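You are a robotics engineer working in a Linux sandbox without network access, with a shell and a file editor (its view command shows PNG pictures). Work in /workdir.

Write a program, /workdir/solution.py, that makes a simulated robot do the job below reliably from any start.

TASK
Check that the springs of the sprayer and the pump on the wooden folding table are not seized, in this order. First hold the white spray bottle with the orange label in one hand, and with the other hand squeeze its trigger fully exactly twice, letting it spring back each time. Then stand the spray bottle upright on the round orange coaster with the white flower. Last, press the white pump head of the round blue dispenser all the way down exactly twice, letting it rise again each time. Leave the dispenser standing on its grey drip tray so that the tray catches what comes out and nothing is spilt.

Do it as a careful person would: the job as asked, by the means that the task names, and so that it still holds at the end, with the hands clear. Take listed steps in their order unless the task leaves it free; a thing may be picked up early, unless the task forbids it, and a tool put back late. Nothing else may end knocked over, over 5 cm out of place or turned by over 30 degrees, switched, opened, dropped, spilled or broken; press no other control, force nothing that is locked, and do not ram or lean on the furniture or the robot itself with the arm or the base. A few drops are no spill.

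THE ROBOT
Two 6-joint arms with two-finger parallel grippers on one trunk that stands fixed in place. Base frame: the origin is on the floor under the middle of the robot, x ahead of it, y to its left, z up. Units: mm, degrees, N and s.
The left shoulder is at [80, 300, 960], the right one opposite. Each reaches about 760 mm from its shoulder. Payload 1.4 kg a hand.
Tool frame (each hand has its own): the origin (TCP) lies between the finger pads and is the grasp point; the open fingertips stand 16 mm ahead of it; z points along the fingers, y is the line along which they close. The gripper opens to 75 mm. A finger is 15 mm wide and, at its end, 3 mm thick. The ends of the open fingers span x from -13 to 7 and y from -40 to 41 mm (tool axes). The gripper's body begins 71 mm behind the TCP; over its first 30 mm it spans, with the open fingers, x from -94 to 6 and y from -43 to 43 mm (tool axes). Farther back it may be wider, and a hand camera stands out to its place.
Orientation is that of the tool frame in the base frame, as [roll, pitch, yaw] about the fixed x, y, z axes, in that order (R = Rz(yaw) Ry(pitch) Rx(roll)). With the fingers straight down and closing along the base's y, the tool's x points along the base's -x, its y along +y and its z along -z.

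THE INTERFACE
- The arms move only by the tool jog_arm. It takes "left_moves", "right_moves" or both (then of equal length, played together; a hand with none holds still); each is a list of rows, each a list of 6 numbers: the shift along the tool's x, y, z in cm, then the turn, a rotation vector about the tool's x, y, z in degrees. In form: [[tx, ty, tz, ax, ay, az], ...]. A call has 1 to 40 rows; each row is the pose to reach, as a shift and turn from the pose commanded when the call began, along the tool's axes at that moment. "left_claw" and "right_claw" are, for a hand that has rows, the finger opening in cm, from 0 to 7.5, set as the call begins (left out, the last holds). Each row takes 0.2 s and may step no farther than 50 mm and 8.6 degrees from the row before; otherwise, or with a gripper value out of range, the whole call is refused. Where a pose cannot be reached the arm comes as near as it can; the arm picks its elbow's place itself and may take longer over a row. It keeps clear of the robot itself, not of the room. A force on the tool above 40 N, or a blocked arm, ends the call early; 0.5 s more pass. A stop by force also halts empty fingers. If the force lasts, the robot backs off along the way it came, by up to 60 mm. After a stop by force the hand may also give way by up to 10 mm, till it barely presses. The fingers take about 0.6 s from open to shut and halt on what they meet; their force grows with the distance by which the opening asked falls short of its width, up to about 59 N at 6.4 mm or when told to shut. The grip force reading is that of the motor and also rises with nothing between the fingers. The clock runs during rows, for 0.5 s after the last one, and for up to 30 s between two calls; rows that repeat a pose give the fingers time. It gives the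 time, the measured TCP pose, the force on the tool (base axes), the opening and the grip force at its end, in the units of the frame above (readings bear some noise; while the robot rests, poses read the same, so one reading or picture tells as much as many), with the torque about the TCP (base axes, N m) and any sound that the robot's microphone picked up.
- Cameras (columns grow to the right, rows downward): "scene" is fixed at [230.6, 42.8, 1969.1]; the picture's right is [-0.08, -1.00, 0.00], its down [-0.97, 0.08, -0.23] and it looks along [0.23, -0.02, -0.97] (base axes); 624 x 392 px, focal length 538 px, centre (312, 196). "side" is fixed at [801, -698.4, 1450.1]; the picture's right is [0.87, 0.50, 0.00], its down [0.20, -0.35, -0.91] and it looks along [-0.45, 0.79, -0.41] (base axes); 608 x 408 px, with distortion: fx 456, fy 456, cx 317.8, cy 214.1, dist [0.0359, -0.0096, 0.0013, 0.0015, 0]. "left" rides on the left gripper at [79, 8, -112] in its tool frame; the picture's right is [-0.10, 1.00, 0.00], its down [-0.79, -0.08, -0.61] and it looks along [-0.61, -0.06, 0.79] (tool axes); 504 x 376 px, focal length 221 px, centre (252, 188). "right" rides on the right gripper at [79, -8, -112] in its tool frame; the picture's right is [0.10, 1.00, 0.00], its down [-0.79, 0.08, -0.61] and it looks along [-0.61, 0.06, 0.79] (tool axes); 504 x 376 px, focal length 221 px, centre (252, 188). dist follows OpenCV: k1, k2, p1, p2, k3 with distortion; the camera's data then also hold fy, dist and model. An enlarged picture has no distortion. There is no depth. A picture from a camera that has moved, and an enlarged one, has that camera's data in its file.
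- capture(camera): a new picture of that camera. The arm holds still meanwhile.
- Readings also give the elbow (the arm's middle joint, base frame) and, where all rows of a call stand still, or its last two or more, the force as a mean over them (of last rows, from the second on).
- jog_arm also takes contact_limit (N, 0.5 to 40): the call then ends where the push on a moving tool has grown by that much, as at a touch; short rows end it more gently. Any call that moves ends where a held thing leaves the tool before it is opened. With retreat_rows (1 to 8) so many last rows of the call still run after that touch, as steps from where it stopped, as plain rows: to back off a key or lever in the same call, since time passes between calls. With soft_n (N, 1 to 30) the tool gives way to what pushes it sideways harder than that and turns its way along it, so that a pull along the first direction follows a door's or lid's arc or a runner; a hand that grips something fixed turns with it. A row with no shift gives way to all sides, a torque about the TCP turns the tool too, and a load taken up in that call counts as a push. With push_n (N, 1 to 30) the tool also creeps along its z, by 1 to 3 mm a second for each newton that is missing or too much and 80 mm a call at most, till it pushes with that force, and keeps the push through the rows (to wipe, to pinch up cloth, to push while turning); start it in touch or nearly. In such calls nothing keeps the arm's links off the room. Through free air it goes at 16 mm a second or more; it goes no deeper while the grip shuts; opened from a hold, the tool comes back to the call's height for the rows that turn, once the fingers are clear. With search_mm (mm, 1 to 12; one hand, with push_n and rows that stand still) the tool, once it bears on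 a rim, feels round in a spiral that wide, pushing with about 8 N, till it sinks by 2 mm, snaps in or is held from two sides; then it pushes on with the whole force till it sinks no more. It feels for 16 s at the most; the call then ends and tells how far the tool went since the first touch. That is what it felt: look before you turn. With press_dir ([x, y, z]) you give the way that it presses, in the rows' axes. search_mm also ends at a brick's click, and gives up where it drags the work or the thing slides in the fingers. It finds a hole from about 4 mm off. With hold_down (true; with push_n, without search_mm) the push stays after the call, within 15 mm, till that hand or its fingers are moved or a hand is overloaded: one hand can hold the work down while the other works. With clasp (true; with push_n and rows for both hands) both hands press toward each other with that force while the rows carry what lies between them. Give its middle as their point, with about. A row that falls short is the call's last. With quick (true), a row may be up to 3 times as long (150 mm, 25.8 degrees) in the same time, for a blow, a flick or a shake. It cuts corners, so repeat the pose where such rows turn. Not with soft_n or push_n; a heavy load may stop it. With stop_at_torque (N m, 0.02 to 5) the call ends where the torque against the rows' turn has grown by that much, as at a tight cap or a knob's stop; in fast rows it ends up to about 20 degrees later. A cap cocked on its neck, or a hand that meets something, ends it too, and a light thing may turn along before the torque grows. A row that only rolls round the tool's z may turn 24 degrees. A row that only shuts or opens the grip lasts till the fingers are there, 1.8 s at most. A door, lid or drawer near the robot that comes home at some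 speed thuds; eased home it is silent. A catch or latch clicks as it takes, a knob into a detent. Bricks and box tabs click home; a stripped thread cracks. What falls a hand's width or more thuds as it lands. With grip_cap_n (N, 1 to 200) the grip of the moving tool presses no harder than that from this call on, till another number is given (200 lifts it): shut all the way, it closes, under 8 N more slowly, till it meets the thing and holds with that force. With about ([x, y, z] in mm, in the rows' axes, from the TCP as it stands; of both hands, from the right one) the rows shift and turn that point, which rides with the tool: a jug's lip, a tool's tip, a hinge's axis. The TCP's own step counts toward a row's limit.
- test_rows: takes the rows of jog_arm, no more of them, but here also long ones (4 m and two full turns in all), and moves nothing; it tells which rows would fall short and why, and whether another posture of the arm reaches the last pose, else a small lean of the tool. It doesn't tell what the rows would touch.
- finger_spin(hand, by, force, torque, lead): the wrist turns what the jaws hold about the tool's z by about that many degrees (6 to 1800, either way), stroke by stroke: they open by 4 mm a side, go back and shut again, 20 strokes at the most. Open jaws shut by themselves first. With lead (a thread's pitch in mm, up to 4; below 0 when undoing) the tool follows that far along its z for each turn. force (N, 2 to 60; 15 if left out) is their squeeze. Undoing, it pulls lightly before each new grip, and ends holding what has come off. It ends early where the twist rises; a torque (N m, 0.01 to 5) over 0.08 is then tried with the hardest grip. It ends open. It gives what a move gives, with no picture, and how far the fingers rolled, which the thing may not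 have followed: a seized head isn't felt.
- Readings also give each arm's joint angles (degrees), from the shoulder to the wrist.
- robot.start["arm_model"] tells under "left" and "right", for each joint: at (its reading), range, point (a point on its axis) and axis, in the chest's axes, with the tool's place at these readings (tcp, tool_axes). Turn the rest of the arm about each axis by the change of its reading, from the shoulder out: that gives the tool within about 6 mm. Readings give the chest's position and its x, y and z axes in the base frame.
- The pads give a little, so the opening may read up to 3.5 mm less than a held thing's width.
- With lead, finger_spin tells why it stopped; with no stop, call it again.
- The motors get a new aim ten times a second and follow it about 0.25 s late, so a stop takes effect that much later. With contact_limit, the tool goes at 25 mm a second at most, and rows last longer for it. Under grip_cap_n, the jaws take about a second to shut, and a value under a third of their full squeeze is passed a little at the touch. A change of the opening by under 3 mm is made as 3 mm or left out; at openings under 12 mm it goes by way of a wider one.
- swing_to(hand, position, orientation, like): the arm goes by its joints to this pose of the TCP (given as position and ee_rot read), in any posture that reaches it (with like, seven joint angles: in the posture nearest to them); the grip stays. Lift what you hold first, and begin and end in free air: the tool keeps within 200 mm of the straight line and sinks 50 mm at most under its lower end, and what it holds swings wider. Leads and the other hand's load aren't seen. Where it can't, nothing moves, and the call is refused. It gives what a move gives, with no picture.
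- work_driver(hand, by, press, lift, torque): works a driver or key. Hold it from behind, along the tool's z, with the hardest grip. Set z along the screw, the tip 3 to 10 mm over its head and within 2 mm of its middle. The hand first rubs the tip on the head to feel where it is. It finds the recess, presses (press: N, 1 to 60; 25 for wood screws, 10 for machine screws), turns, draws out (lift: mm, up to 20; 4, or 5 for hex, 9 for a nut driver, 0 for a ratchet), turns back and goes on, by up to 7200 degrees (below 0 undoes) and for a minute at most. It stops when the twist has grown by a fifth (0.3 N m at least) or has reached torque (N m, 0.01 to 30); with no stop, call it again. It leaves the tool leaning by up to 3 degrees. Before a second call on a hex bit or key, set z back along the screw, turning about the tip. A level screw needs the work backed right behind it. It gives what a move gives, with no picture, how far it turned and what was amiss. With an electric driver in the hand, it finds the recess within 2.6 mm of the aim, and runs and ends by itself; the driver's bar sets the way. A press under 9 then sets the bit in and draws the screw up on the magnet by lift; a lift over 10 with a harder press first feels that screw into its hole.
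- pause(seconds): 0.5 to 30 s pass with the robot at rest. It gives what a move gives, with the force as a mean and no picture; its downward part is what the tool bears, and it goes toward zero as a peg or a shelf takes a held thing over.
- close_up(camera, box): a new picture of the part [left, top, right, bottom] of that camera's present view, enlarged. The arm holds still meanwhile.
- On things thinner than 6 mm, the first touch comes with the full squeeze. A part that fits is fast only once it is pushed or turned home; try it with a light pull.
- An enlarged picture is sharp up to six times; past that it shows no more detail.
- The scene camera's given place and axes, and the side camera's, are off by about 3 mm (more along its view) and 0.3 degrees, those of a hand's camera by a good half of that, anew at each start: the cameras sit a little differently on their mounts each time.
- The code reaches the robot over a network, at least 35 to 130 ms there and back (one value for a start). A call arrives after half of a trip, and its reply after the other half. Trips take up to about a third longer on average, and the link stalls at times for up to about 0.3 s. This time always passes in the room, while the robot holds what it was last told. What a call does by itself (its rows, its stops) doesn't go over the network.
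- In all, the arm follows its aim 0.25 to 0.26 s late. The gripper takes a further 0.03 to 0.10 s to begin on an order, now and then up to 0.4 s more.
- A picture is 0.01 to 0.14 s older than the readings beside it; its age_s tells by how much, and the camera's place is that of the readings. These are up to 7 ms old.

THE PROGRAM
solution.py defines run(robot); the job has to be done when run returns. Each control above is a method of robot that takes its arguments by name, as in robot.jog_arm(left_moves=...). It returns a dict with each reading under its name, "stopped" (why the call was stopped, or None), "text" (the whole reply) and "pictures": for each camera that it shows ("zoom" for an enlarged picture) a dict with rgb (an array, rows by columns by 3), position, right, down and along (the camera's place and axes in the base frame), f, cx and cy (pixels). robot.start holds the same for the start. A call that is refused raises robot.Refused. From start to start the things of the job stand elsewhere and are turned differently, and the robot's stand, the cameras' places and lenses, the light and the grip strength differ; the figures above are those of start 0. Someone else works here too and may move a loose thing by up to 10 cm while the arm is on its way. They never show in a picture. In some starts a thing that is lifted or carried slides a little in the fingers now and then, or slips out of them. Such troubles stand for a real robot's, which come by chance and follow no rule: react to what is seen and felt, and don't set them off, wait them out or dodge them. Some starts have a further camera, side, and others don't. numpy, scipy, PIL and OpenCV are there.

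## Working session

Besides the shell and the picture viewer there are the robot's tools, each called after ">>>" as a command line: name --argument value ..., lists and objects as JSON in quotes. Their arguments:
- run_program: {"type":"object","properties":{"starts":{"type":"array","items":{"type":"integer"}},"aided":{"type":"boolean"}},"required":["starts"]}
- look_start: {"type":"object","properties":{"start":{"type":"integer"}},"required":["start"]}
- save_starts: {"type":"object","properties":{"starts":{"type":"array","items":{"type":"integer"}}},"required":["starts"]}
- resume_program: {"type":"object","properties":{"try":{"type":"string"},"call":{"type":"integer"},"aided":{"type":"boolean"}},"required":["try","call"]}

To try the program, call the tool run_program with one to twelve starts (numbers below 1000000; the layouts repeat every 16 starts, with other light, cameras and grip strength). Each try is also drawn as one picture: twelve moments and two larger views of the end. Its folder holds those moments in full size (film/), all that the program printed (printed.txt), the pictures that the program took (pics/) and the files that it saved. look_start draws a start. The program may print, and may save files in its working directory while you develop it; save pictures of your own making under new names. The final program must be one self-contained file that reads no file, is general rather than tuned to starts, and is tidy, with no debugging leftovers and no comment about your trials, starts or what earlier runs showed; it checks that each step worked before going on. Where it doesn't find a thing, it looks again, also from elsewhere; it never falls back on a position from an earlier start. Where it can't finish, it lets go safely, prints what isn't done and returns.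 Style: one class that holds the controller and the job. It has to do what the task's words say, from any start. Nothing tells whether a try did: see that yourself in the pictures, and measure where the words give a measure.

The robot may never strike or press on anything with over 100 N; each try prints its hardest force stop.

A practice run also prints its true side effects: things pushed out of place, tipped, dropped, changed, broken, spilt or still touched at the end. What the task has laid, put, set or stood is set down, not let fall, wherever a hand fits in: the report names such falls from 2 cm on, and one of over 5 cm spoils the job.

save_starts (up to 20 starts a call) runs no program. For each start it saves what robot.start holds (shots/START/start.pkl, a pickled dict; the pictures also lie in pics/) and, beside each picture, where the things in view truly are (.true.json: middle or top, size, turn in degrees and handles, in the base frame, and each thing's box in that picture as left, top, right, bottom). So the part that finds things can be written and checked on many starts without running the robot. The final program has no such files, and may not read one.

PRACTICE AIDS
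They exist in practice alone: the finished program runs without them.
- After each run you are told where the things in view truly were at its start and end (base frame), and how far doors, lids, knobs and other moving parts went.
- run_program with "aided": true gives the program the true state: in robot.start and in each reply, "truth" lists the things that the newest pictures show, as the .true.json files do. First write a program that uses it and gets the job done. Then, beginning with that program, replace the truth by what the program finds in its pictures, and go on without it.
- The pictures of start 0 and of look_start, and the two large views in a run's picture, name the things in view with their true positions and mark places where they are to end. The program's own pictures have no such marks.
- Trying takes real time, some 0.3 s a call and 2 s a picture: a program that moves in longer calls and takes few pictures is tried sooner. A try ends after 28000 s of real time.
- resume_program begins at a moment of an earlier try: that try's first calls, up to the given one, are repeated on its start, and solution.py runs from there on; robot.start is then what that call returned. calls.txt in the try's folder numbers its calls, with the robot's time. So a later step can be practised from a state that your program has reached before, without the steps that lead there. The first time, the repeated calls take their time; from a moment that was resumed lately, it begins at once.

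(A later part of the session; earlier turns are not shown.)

>>> run_program --starts '[1008,2001,3010,4003,5012,6005,7014,8007]' --aided true

```text
start 1008: the program ran to its end; ended at 218 s after 193 calls; force stops 0; side effects: none; picture: runs/030_start1008/film.png
truly, at the start (base frame, mm): stain spray middle [613.0, -52.0, 1015.0], turned 73.0 degrees; stain spray trigger middle [602.0, -87.0, 1105.0], turned to -0.0 degrees (shut 0.0, open 20.0); orange felt coaster with transfer middle [433.0, -88.0, 882.0], turned -79.0 degrees; detergent pump middle [570.0, 189.0, 1076.0], slid to -0.0 (shut 0.0, open 18.0); odds and ends tray middle [570.0, 187.0, 895.0], turned 90.0 degrees; detergent dispenser middle [570.0, 212.0, 980.0], turned 0.0 degrees; blue washcloth middle [493.0, -552.0, 883.0], its own corners [[386.0, -455.0, 883.0], [394.0, -653.0, 883.0], [593.0, -645.0, 884.0], [585.0, -448.0, 884.0]], 100% lying open; stain kit drawer middle [597.0, 410.0, 750.0], slid to 0.0 (shut 0.0, open 336.0); kitchen scale tare button middle [664.0, -273.0, 899.0], slid to -0.0 (shut 0.0, open 2.0); spare pacs drawer middle [597.0, -470.0, 750.0], slid to 0.0 (shut 0.0, open 336.0); stain brush middle [670.0, 352.0, 897.0], turned -80.0 degrees; sponge middle [670.0, 482.0, 896.0]; sock drawer middle [597.0, -30.0, 750.0], slid to -0.0 (shut 0.0, open 336.0)
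truly, at the end (base frame, mm): stain spray middle [435.0, -85.0, 1020.0], turned 31.0 degrees; stain spray trigger middle [403.0, -103.0, 1110.0], turned to -0.0 degrees (shut 0.0, open 20.0); orange felt coaster with transfer middle [433.0, -88.0, 882.0], turned -79.0 degrees; detergent pump middle [569.0, 200.0, 1076.0], slid to -0.0 (shut 0.0, open 18.0); detergent dispenser middle [570.0, 222.0, 980.0], turned -1.0 degrees; blue washcloth middle [493.0, -552.0, 883.0], its own corners [[386.0, -455.0, 883.0], [394.0, -653.0, 883.0], [593.0, -645.0, 884.0], [585.0, -448.0, 884.0]], 100% lying open; odds and ends tray middle [570.0, 189.0, 895.0], turned 90.0 degrees; stain brush middle [670.0, 352.0, 897.0], turned -80.0 degrees; kitchen scale tare button middle [664.0, -273.0, 899.0], slid to -0.0 (shut 0.0, open 2.0); sponge middle [670.0, 482.0, 896.0]
truly, parts that move: stain spray trigger turns from 0 (shut) to 20 (open) degrees: -0 at the start, -0 to 20 on the way, -0 at the end; detergent pump slides from 0 (shut) to 18 (open) mm: -0 at the start, -0 to 18 on the way, -0 at the end; stain kit drawer slides from 0 (shut) to 336 (open) mm: 0 at the start, 0 to 0 on the way, 0 at the end; kitchen scale tare button slides from 0 (shut) to 2 (open) mm: -0 at the start, -0 to -0 on the way, -0 at the end; spare pacs drawer slides from 0 (shut) to 336 (open) mm: 0 at the start, 0 to 0 on the way, 0 at the end; sock drawer slides from 0 (shut) to 336 (open) mm: -0 at the start, -0 to -0 on the way, -0 at the end; clothes peg leg turns from 0 (shut) to 22 (open) degrees: -0 at the start, -0 to -0 on the way, -0 at the end; clothes peg leg turns from 0 (shut) to 22 (open) degrees: -0 at the start, -0 to -0 on the way, -0 at the end
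The job is done.

start 2001: the program ran to its end; ended at 309 s after 267 calls; force stops 0; side effects: none; picture: runs/030_start2001/film.png
truly, at the start (base frame, mm): stain spray middle [634.0, -95.0, 1015.0], turned 94.0 degrees; stain spray trigger middle [637.0, -132.0, 1105.0], turned to -0.0 degrees (shut 0.0, open 20.0); orange felt coaster with transfer middle [491.0, -368.0, 882.0], turned -165.0 degrees; detergent pump middle [620.0, 144.0, 1076.0], slid to -0.0 (shut 0.0, open 18.0); detergent dispenser middle [620.0, 167.0, 980.0], turned 0.0 degrees; odds and ends tray middle [620.0, 142.0, 895.0], turned 90.0 degrees; stain kit drawer middle [647.0, 360.0, 750.0], slid to 0.0 (shut 0.0, open 336.0); kitchen scale tare button middle [714.0, -318.0, 899.0], slid to -0.0 (shut 0.0, open 2.0); stain brush middle [720.0, 307.0, 897.0], turned -80.0 degrees; blue washcloth middle [543.0, -602.0, 883.0], its own corners [[436.0, -505.0, 883.0], [444.0, -703.0, 883.0], [643.0, -695.0, 884.0], [635.0, -498.0, 884.0]], 100% lying open; sponge middle [720.0, 437.0, 896.0]; spare pacs drawer middle [647.0, -520.0, 750.0], slid to 0.0 (shut 0.0, open 336.0); sock drawer middle [647.0, -80.0, 750.0], slid to -0.0 (shut 0.0, open 336.0); kitchen scale middle [800.0, -263.0, 889.0], turned -90.0 degrees; brass door key middle [835.0, 345.0, 881.0], turned -70.0 degrees
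truly, at the end (base frame, mm): stain spray middle [489.0, -368.0, 1020.0], turned -8.0 degrees; stain spray trigger middle [453.0, -363.0, 1110.0], turned to -0.0 degrees (shut 0.0, open 20.0); orange felt coaster with transfer middle [491.0, -368.0, 882.0], turned -165.0 degrees; detergent pump middle [619.0, 152.0, 1076.0], slid to -0.0 (shut 0.0, open 18.0); detergent dispenser middle [620.0, 175.0, 980.0], turned -2.0 degrees; blue washcloth middle [543.0, -602.0, 883.0], its own corners [[436.0, -505.0, 883.0], [444.0, -703.0, 883.0], [643.0, -695.0, 884.0], [635.0, -498.0, 884.0]], 100% lying open; odds and ends tray middle [620.0, 144.0, 895.0], turned 90.0 degrees; kitchen scale tare button middle [714.0, -318.0, 899.0], slid to -0.0 (shut 0.0, open 2.0); stain brush middle [720.0, 307.0, 897.0], turned -80.0 degrees
truly, parts that move: stain spray trigger turns from 0 (shut) to 20 (open) degrees: -0 at the start, -0 to 20 on the way, -0 at the end; detergent pump slides from 0 (shut) to 18 (open) mm: -0 at the start, -0 to 18 on the way, -0 at the end; stain kit drawer slides from 0 (shut) to 336 (open) mm: 0 at the start, 0 to 0 on the way, 0 at the end; kitchen scale tare button slides from 0 (shut) to 2 (open) mm: -0 at the start, -0 to -0 on the way, -0 at the end; spare pacs drawer slides from 0 (shut) to 336 (open) mm: 0 at the start, 0 to 0 on the way, 0 at the end; sock drawer slides from 0 (shut) to 336 (open) mm: -0 at the start, -0 to -0 on the way, -0 at the end; clothes peg leg turns from 0 (shut) to 22 (open) degrees: -0 at the start, -0 to -0 on the way, -0 at the end; clothes peg leg turns from 0 (shut) to 22 (open) degrees: -0 at the start, -0 to -0 on the way, -0 at the end
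Trying again: the right arm was stopped: stopped in row 1 (right hand): the held thing left the tool; the commanded pose is now the measured one.
Trying again: the bottle has slid far down in the fingers.
The job is done.

start 3010: the program ran to its end; ended at 199 s after 192 calls; force stops 0; side effects: none; picture: runs/030_start3010/film.png
truly, at the start (base frame, mm): stain spray middle [637.0, -140.0, 1015.0], turned 51.0 degrees; stain spray trigger middle [614.0, -168.0, 1105.0], turned to -0.0 degrees (shut 0.0, open 20.0); orange felt coaster with transfer middle [627.0, -390.0, 882.0], turned 11.0 degrees; detergent pump middle [670.0, 101.0, 1076.0], slid to -0.0 (shut 0.0, open 18.0); detergent dispenser middle [670.0, 124.0, 980.0], turned 0.0 degrees; stain kit drawer middle [697.0, 360.0, 750.0], slid to 0.0 (shut 0.0, open 336.0); odds and ends tray middle [670.0, 99.0, 895.0], turned 90.0 degrees; blue washcloth middle [593.0, -602.0, 883.0], its own corners [[486.0, -505.0, 883.0], [494.0, -703.0, 883.0], [693.0, -695.0, 884.0], [685.0, -498.0, 884.0]], 100% lying open; kitchen scale tare button middle [764.0, -361.0, 899.0], slid to -0.0 (shut 0.0, open 2.0); stain brush middle [770.0, 264.0, 897.0], turned -80.0 degrees; sponge middle [770.0, 394.0, 896.0]; spare pacs drawer middle [697.0, -520.0, 750.0], slid to 0.0 (shut 0.0, open 336.0); sock drawer middle [697.0, -80.0, 750.0], slid to -0.0 (shut 0.0, open 336.0)
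truly, at the end (base frame, mm): stain spray middle [628.0, -389.0, 1020.0], turned -8.0 degrees; stain spray trigger middle [592.0, -383.0, 1110.0], turned to -0.0 degrees (shut 0.0, open 20.0); orange felt coaster with transfer middle [627.0, -390.0, 882.0], turned 11.0 degrees; detergent pump middle [670.0, 112.0, 1076.0], slid to -0.0 (shut 0.0, open 18.0); detergent dispenser middle [670.0, 134.0, 980.0], turned -1.0 degrees; blue washcloth middle [593.0, -602.0, 883.0], its own corners [[486.0, -505.0, 883.0], [494.0, -703.0, 883.0], [693.0, -695.0, 884.0], [685.0, -498.0, 884.0]], 100% lying open
truly, parts that move: stain spray trigger turns from 0 (shut) to 20 (open) degrees: -0 at the start, -0 to 20 on the way, -0 at the end; detergent pump slides from 0 (shut) to 18 (open) mm: -0 at the start, -0 to 18 on the way, -0 at the end; stain kit drawer slides from 0 (shut) to 336 (open) mm: 0 at the start, 0 to 0 on the way, 0 at the end; kitchen scale tare button slides from 0 (shut) to 2 (open) mm: -0 at the start, -0 to -0 on the way, -0 at the end; spare pacs drawer slides from 0 (shut) to 336 (open) mm: 0 at the start, 0 to 0 on the way, 0 at the end; sock drawer slides from 0 (shut) to 336 (open) mm: -0 at the start, -0 to -0 on the way, -0 at the end; clothes peg leg turns from 0 (shut) to 22 (open) degrees: -0 at the start, -0 to -0 on the way, -0 at the end; clothes peg leg turns from 0 (shut) to 22 (open) degrees: -0 at the start, -0 to -0 on the way, -0 at the end
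The job is done.

start 4003: the program ran to its end; ended at 205 s after 182 calls; force stops 0; side effects: none; picture: runs/030_start4003/film.png
truly, at the start (base frame, mm): stain spray middle [570.0, -65.0, 1015.0], turned -135.0 degrees; stain spray trigger middle [596.0, -39.0, 1105.0], turned to -0.0 degrees (shut 0.0, open 20.0); orange felt coaster with transfer middle [565.0, -371.0, 882.0], turned 35.0 degrees; detergent pump middle [620.0, 117.0, 1076.0], slid to -0.0 (shut 0.0, open 18.0); detergent dispenser middle [620.0, 140.0, 980.0], turned 0.0 degrees; odds and ends tray middle [620.0, 115.0, 895.0], turned 90.0 degrees; stain kit drawer middle [647.0, 360.0, 750.0], slid to 0.0 (shut 0.0, open 336.0); stain brush middle [720.0, 280.0, 897.0], turned -80.0 degrees; blue washcloth middle [543.0, -602.0, 883.0], its own corners [[436.0, -505.0, 883.0], [444.0, -703.0, 883.0], [643.0, -695.0, 884.0], [635.0, -498.0, 884.0]], 100% lying open; sponge middle [720.0, 410.0, 896.0]; sock drawer middle [647.0, -80.0, 750.0], slid to -0.0 (shut 0.0, open 336.0); spare pacs drawer middle [647.0, -520.0, 750.0], slid to 0.0 (shut 0.0, open 336.0); kitchen scale middle [800.0, -290.0, 889.0], turned -90.0 degrees; brass door key middle [835.0, 345.0, 881.0], turned -70.0 degrees
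truly, at the end (base frame, mm): stain spray middle [570.0, -379.0, 1020.0], turned 178.0 degrees; stain spray trigger middle [606.0, -380.0, 1110.0], turned to -0.0 degrees (shut 0.0, open 20.0); orange felt coaster with transfer middle [565.0, -371.0, 882.0], turned 35.0 degrees; detergent pump middle [620.0, 126.0, 1076.0], slid to -0.0 (shut 0.0, open 18.0); detergent dispenser middle [620.0, 148.0, 980.0], turned -1.0 degrees; blue washcloth middle [543.0, -602.0, 883.0], its own corners [[436.0, -505.0, 883.0], [444.0, -703.0, 883.0], [643.0, -695.0, 884.0], [635.0, -498.0, 884.0]], 100% lying open; odds and ends tray middle [620.0, 116.0, 895.0], turned 90.0 degrees; kitchen scale tare button middle [714.0, -345.0, 899.0], slid to -0.0 (shut 0.0, open 2.0); stain brush middle [720.0, 280.0, 897.0], turned -80.0 degrees; sponge middle [720.0, 410.0, 896.0]
truly, parts that move: stain spray trigger turns from 0 (shut) to 20 (open) degrees: -0 at the start, -0 to 20 on the way, -0 at the end; detergent pump slides from 0 (shut) to 18 (open) mm: -0 at the start, -0 to 18 on the way, -0 at the end; stain kit drawer slides from 0 (shut) to 336 (open) mm: 0 at the start, 0 to 0 on the way, 0 at the end; sock drawer slides from 0 (shut) to 336 (open) mm: -0 at the start, -0 to -0 on the way, -0 at the end; spare pacs drawer slides from 0 (shut) to 336 (open) mm: 0 at the start, 0 to 0 on the way, 0 at the end; kitchen scale tare button slides from 0 (shut) to 2 (open) mm: -0 at the start, -0 to -0 on the way, -0 at the end; clothes peg leg turns from 0 (shut) to 22 (open) degrees: -0 at the start, -0 to -0 on the way, -0 at the end; clothes peg leg turns from 0 (shut) to 22 (open) degrees: -0 at the start, -0 to -0 on the way, -0 at the end
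The job is done.

start 5012: the program ran to its end; ended at 229 s after 213 calls; force stops 0; side effects: none; picture: runs/030_start5012/film.png
truly, at the start (base frame, mm): stain spray middle [535.0, -32.0, 1015.0], turned -141.0 degrees; stain spray trigger middle [563.0, -9.0, 1105.0], turned to -0.0 degrees (shut 0.0, open 20.0); orange felt coaster with transfer middle [525.0, -232.0, 882.0], turned -29.0 degrees; detergent pump middle [620.0, 205.0, 1076.0], slid to -0.0 (shut 0.0, open 18.0); odds and ends tray middle [620.0, 203.0, 895.0], turned 90.0 degrees; detergent dispenser middle [620.0, 228.0, 980.0], turned 0.0 degrees; stain kit drawer middle [647.0, 360.0, 750.0], slid to 0.0 (shut 0.0, open 336.0); kitchen scale tare button middle [714.0, -257.0, 899.0], slid to -0.0 (shut 0.0, open 2.0); stain brush middle [720.0, 368.0, 897.0], turned -80.0 degrees; blue washcloth middle [543.0, -602.0, 883.0], its own corners [[436.0, -505.0, 883.0], [444.0, -703.0, 883.0], [643.0, -695.0, 884.0], [635.0, -498.0, 884.0]], 100% lying open; sock drawer middle [647.0, -80.0, 750.0], slid to -0.0 (shut 0.0, open 336.0); spare pacs drawer middle [647.0, -520.0, 750.0], slid to 0.0 (shut 0.0, open 336.0); sponge middle [720.0, 498.0, 896.0]; kitchen scale middle [800.0, -202.0, 889.0], turned -90.0 degrees; brass door key middle [835.0, 345.0, 881.0], turned -70.0 degrees
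truly, at the end (base frame, mm): stain spray middle [536.0, -232.0, 1020.0], turned -169.0 degrees; stain spray trigger middle [572.0, -225.0, 1110.0], turned to -0.0 degrees (shut 0.0, open 20.0); orange felt coaster with transfer middle [525.0, -232.0, 882.0], turned -29.0 degrees; detergent pump middle [619.0, 213.0, 1076.0], slid to -0.0 (shut 0.0, open 18.0); detergent dispenser middle [620.0, 236.0, 980.0], turned -1.0 degrees; odds and ends tray middle [620.0, 204.0, 895.0], turned 90.0 degrees; blue washcloth middle [543.0, -602.0, 883.0], its own corners [[436.0, -505.0, 883.0], [444.0, -703.0, 883.0], [643.0, -695.0, 884.0], [635.0, -498.0, 884.0]], 100% lying open; stain brush middle [720.0, 368.0, 897.0], turned -80.0 degrees; kitchen scale tare button middle [714.0, -257.0, 899.0], slid to -0.0 (shut 0.0, open 2.0)
truly, parts that move: stain spray trigger turns from 0 (shut) to 20 (open) degrees: -0 at the start, -0 to 20 on the way, -0 at the end; detergent pump slides from 0 (shut) to 18 (open) mm: -0 at the start, -0 to 18 on the way, -0 at the end; stain kit drawer slides from 0 (shut) to 336 (open) mm: 0 at the start, 0 to 0 on the way, 0 at the end; kitchen scale tare button slides from 0 (shut) to 2 (open) mm: -0 at the start, -0 to -0 on the way, -0 at the end; sock drawer slides from 0 (shut) to 336 (open) mm: -0 at the start, -0 to -0 on the way, -0 at the end; spare pacs drawer slides from 0 (shut) to 336 (open) mm: 0 at the start, 0 to 0 on the way, 0 at the end
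The job is done.

start 6005: the program ran to its end; ended at 180 s after 260 calls; force stops 0; side effects: spray tipped; spray on the floor; spray was dropped, not set down; picture: runs/030_start6005/film.png
truly, at the start (base frame, mm): stain spray middle [537.0, 22.0, 1015.0], turned 6.0 degrees; stain spray trigger middle [500.0, 18.0, 1105.0], turned to -0.0 degrees (shut 0.0, open 20.0); orange felt coaster with transfer middle [457.0, -80.0, 882.0], turned 177.0 degrees; detergent pump middle [559.0, 177.0, 1076.0], slid to -0.0 (shut 0.0, open 18.0); odds and ends tray middle [559.0, 175.0, 895.0], turned 90.0 degrees; detergent dispenser middle [559.0, 200.0, 980.0], turned 0.0 degrees; stain brush middle [659.0, 340.0, 897.0], turned -80.0 degrees; stain kit drawer middle [647.0, 360.0, 750.0], slid to 0.0 (shut 0.0, open 336.0); sponge middle [659.0, 470.0, 896.0]; blue washcloth middle [543.0, -602.0, 883.0], its own corners [[436.0, -505.0, 883.0], [444.0, -703.0, 883.0], [643.0, -695.0, 884.0], [635.0, -498.0, 884.0]], 100% lying open; kitchen scale middle [739.0, -230.0, 889.0], turned -90.0 degrees; spare pacs drawer middle [647.0, -520.0, 750.0], slid to 0.0 (shut 0.0, open 336.0); sock drawer middle [647.0, -80.0, 750.0], slid to -0.0 (shut 0.0, open 336.0); dosing cup middle [769.0, 510.0, 910.0], turned -90.0 degrees; brass door key middle [835.0, 345.0, 881.0], turned -70.0 degrees
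truly, at the end (base frame, mm): orange felt coaster with transfer middle [469.0, -124.0, 882.0], turned -168.0 degrees; detergent pump middle [559.0, 177.0, 1076.0], slid to -0.0 (shut 0.0, open 18.0); detergent dispenser middle [559.0, 200.0, 980.0], turned 0.0 degrees; odds and ends tray middle [559.0, 175.0, 895.0], turned 90.0 degrees; stain brush middle [659.0, 340.0, 897.0], turned -80.0 degrees; sponge middle [659.0, 470.0, 896.0]; blue washcloth middle [543.0, -602.0, 883.0], its own corners [[436.0, -505.0, 883.0], [444.0, -703.0, 883.0], [643.0, -695.0, 884.0], [635.0, -498.0, 884.0]], 100% lying open
truly, parts that move: stain spray trigger turns from 0 (shut) to 20 (open) degrees: -0 at the start, -0 to -0 on the way, -0 at the end; detergent pump slides from 0 (shut) to 18 (open) mm: -0 at the start, -0 to -0 on the way, -0 at the end; stain kit drawer slides from 0 (shut) to 336 (open) mm: 0 at the start, 0 to 0 on the way, 0 at the end; spare pacs drawer slides from 0 (shut) to 336 (open) mm: 0 at the start, 0 to 0 on the way, 0 at the end; sock drawer slides from 0 (shut) to 336 (open) mm: -0 at the start, -0 to -0 on the way, -0 at the end; kitchen scale tare button slides from 0 (shut) to 2 (open) mm: -0 at the start, -0 to -0 on the way, -0 at the end; clothes peg leg turns from 0 (shut) to 22 (open) degrees: -0 at the start, -0 to -0 on the way, -0 at the end
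Trying again: the bottle has slid far down in the fingers.
Trying again: the bottle is not to be seen.
Trying again: the bottle is not to be seen.
Trying again: the bottle is not to be seen.
Trying again: the bottle cannot be reached.
Trying again: the bottle cannot be reached.
Trying again: the bottle cannot be reached.
Trying again: the bottle cannot be reached.
Trying again: the bottle cannot be reached.
Trying again: the bottle cannot be reached.
Trying again: the bottle cannot be reached.
Trying again: the bottle cannot be reached.
Not done: squeezing the trigger twice, standing the bottle on the coaster, pressing the pump twice

start 7014: the program ran to its end; ended at 296 s after 263 calls; force stops 0; side effects: none; picture: runs/030_start7014/film.png
truly, at the start (base frame, mm): stain spray middle [610.0, -32.0, 1015.0], turned 7.0 degrees; stain spray trigger middle [573.0, -37.0, 1105.0], turned to -0.0 degrees (shut 0.0, open 20.0); orange felt coaster with transfer middle [554.0, -250.0, 882.0], turned 105.0 degrees; detergent pump middle [563.0, 127.0, 1076.0], slid to -0.0 (shut 0.0, open 18.0); detergent dispenser middle [563.0, 150.0, 980.0], turned 0.0 degrees; odds and ends tray middle [563.0, 125.0, 895.0], turned 90.0 degrees; kitchen scale tare button middle [657.0, -335.0, 899.0], slid to -0.0 (shut 0.0, open 2.0); stain brush middle [663.0, 290.0, 897.0], turned -80.0 degrees; stain kit drawer middle [647.0, 310.0, 750.0], slid to 0.0 (shut 0.0, open 336.0); sponge middle [663.0, 420.0, 896.0]; sock drawer middle [647.0, -130.0, 750.0], slid to -0.0 (shut 0.0, open 336.0); kitchen scale middle [743.0, -280.0, 889.0], turned -90.0 degrees; blue washcloth middle [543.0, -652.0, 883.0], its own corners [[436.0, -555.0, 883.0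], [444.0, -753.0, 883.0], [643.0, -745.0, 884.0], [635.0, -548.0, 884.0]], 100% lying open; spare pacs drawer middle [647.0, -570.0, 750.0], slid to 0.0 (shut 0.0, open 336.0); dosing cup middle [773.0, 460.0, 910.0], turned -90.0 degrees; brass door key middle [835.0, 295.0, 881.0], turned -70.0 degrees
truly, at the end (base frame, mm): stain spray middle [556.0, -249.0, 1020.0], turned 7.0 degrees; stain spray trigger middle [520.0, -253.0, 1110.0], turned to -0.0 degrees (shut 0.0, open 20.0); orange felt coaster with transfer middle [554.0, -250.0, 882.0], turned 105.0 degrees; detergent pump middle [563.0, 139.0, 1076.0], slid to -0.0 (shut 0.0, open 18.0); detergent dispenser middle [563.0, 162.0, 980.0], turned 0.0 degrees; kitchen scale tare button middle [657.0, -335.0, 899.0], slid to -0.0 (shut 0.0, open 2.0); odds and ends tray middle [563.0, 126.0, 895.0], turned 90.0 degrees; stain brush middle [663.0, 290.0, 897.0], turned -80.0 degrees; sponge middle [663.0, 420.0, 896.0]; blue washcloth middle [543.0, -652.0, 883.0], its own corners [[436.0, -555.0, 883.0], [444.0, -753.0, 883.0], [643.0, -745.0, 884.0], [635.0, -548.0, 884.0]], 100% lying open
truly, parts that move: stain spray trigger turns from 0 (shut) to 20 (open) degrees: -0 at the start, -0 to 20 on the way, -0 at the end; detergent pump slides from 0 (shut) to 18 (open) mm: -0 at the start, -0 to 18 on the way, -0 at the end; kitchen scale tare button slides from 0 (shut) to 2 (open) mm: -0 at the start, -0 to -0 on the way, -0 at the end; stain kit drawer slides from 0 (shut) to 336 (open) mm: 0 at the start, 0 to 0 on the way, 0 at the end; sock drawer slides from 0 (shut) to 336 (open) mm: -0 at the start, -0 to -0 on the way, -0 at the end; spare pacs drawer slides from 0 (shut) to 336 (open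) mm: 0 at the start, 0 to 0 on the way, 0 at the end; clothes peg leg turns from 0 (shut) to 22 (open) degrees: -0 at the start, -0 to -0 on the way, -0 at the end; clothes peg leg turns from 0 (shut) to 22 (open) degrees: -0 at the start, -0 to -0 on the way, -0 at the end
Trying again: the right hand does not see what it is going to.
Trying again: the bottle has slid far down in the fingers.
The job is done.

start 8007: the program ran to its end; ended at 191 s after 182 calls; force stops 0; side effects: none; picture: runs/030_start8007/film.png
truly, at the start (base frame, mm): stain spray middle [508.0, -79.0, 1015.0], turned 3.0 degrees; stain spray trigger middle [471.0, -81.0, 1105.0], turned to -0.0 degrees (shut 0.0, open 20.0); orange felt coaster with transfer middle [444.0, -324.0, 882.0], turned -112.0 degrees; detergent pump middle [537.0, 177.0, 1076.0], slid to -0.0 (shut 0.0, open 18.0); odds and ends tray middle [537.0, 175.0, 895.0], turned 90.0 degrees; detergent dispenser middle [537.0, 200.0, 980.0], turned 0.0 degrees; kitchen scale tare button middle [631.0, -285.0, 899.0], slid to -0.0 (shut 0.0, open 2.0); stain kit drawer middle [597.0, 360.0, 750.0], slid to 0.0 (shut 0.0, open 336.0); stain brush middle [637.0, 340.0, 897.0], turned -80.0 degrees; blue washcloth middle [493.0, -602.0, 883.0], its own corners [[386.0, -505.0, 883.0], [394.0, -703.0, 883.0], [593.0, -695.0, 884.0], [585.0, -498.0, 884.0]], 100% lying open; sponge middle [637.0, 470.0, 896.0]; spare pacs drawer middle [597.0, -520.0, 750.0], slid to 0.0 (shut 0.0, open 336.0); sock drawer middle [597.0, -80.0, 750.0], slid to -0.0 (shut 0.0, open 336.0); kitchen scale middle [717.0, -230.0, 889.0], turned -90.0 degrees
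truly, at the end (base frame, mm): stain spray middle [445.0, -324.0, 1020.0], turned 0.0 degrees; stain spray trigger middle [408.0, -324.0, 1110.0], turned to -0.0 degrees (shut 0.0, open 20.0); orange felt coaster with transfer middle [444.0, -324.0, 882.0], turned -112.0 degrees; detergent pump middle [536.0, 187.0, 1076.0], slid to -0.0 (shut 0.0, open 18.0); detergent dispenser middle [537.0, 210.0, 980.0], turned -1.0 degrees; odds and ends tray middle [537.0, 176.0, 895.0], turned 90.0 degrees; kitchen scale tare button middle [631.0, -285.0, 899.0], slid to -0.0 (shut 0.0, open 2.0); stain brush middle [637.0, 340.0, 897.0], turned -80.0 degrees; blue washcloth middle [493.0, -602.0, 883.0], its own corners [[386.0, -505.0, 883.0], [394.0, -703.0, 883.0], [593.0, -695.0, 884.0], [585.0, -498.0, 884.0]], 100% lying open; sponge middle [637.0, 470.0, 896.0]
truly, parts that move: stain spray trigger turns from 0 (shut) to 20 (open) degrees: -0 at the start, -0 to 20 on the way, -0 at the end; detergent pump slides from 0 (shut) to 18 (open) mm: -0 at the start, -0 to 18 on the way, -0 at the end; kitchen scale tare button slides from 0 (shut) to 2 (open) mm: -0 at the start, -0 to -0 on the way, -0 at the end; stain kit drawer slides from 0 (shut) to 336 (open) mm: 0 at the start, 0 to 0 on the way, 0 at the end; spare pacs drawer slides from 0 (shut) to 336 (open) mm: 0 at the start, 0 to 0 on the way, 0 at the end; sock drawer slides from 0 (shut) to 336 (open) mm: -0 at the start, -0 to -0 on the way, -0 at the end; clothes peg leg turns from 0 (shut) to 22 (open) degrees: -0 at the start, -0 to -0 on the way, -0 at the end; clothes peg leg turns from 0 (shut) to 22 (open) degrees: -0 at the start, -0 to -0 on the way, -0 at the end
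The job is done.
```

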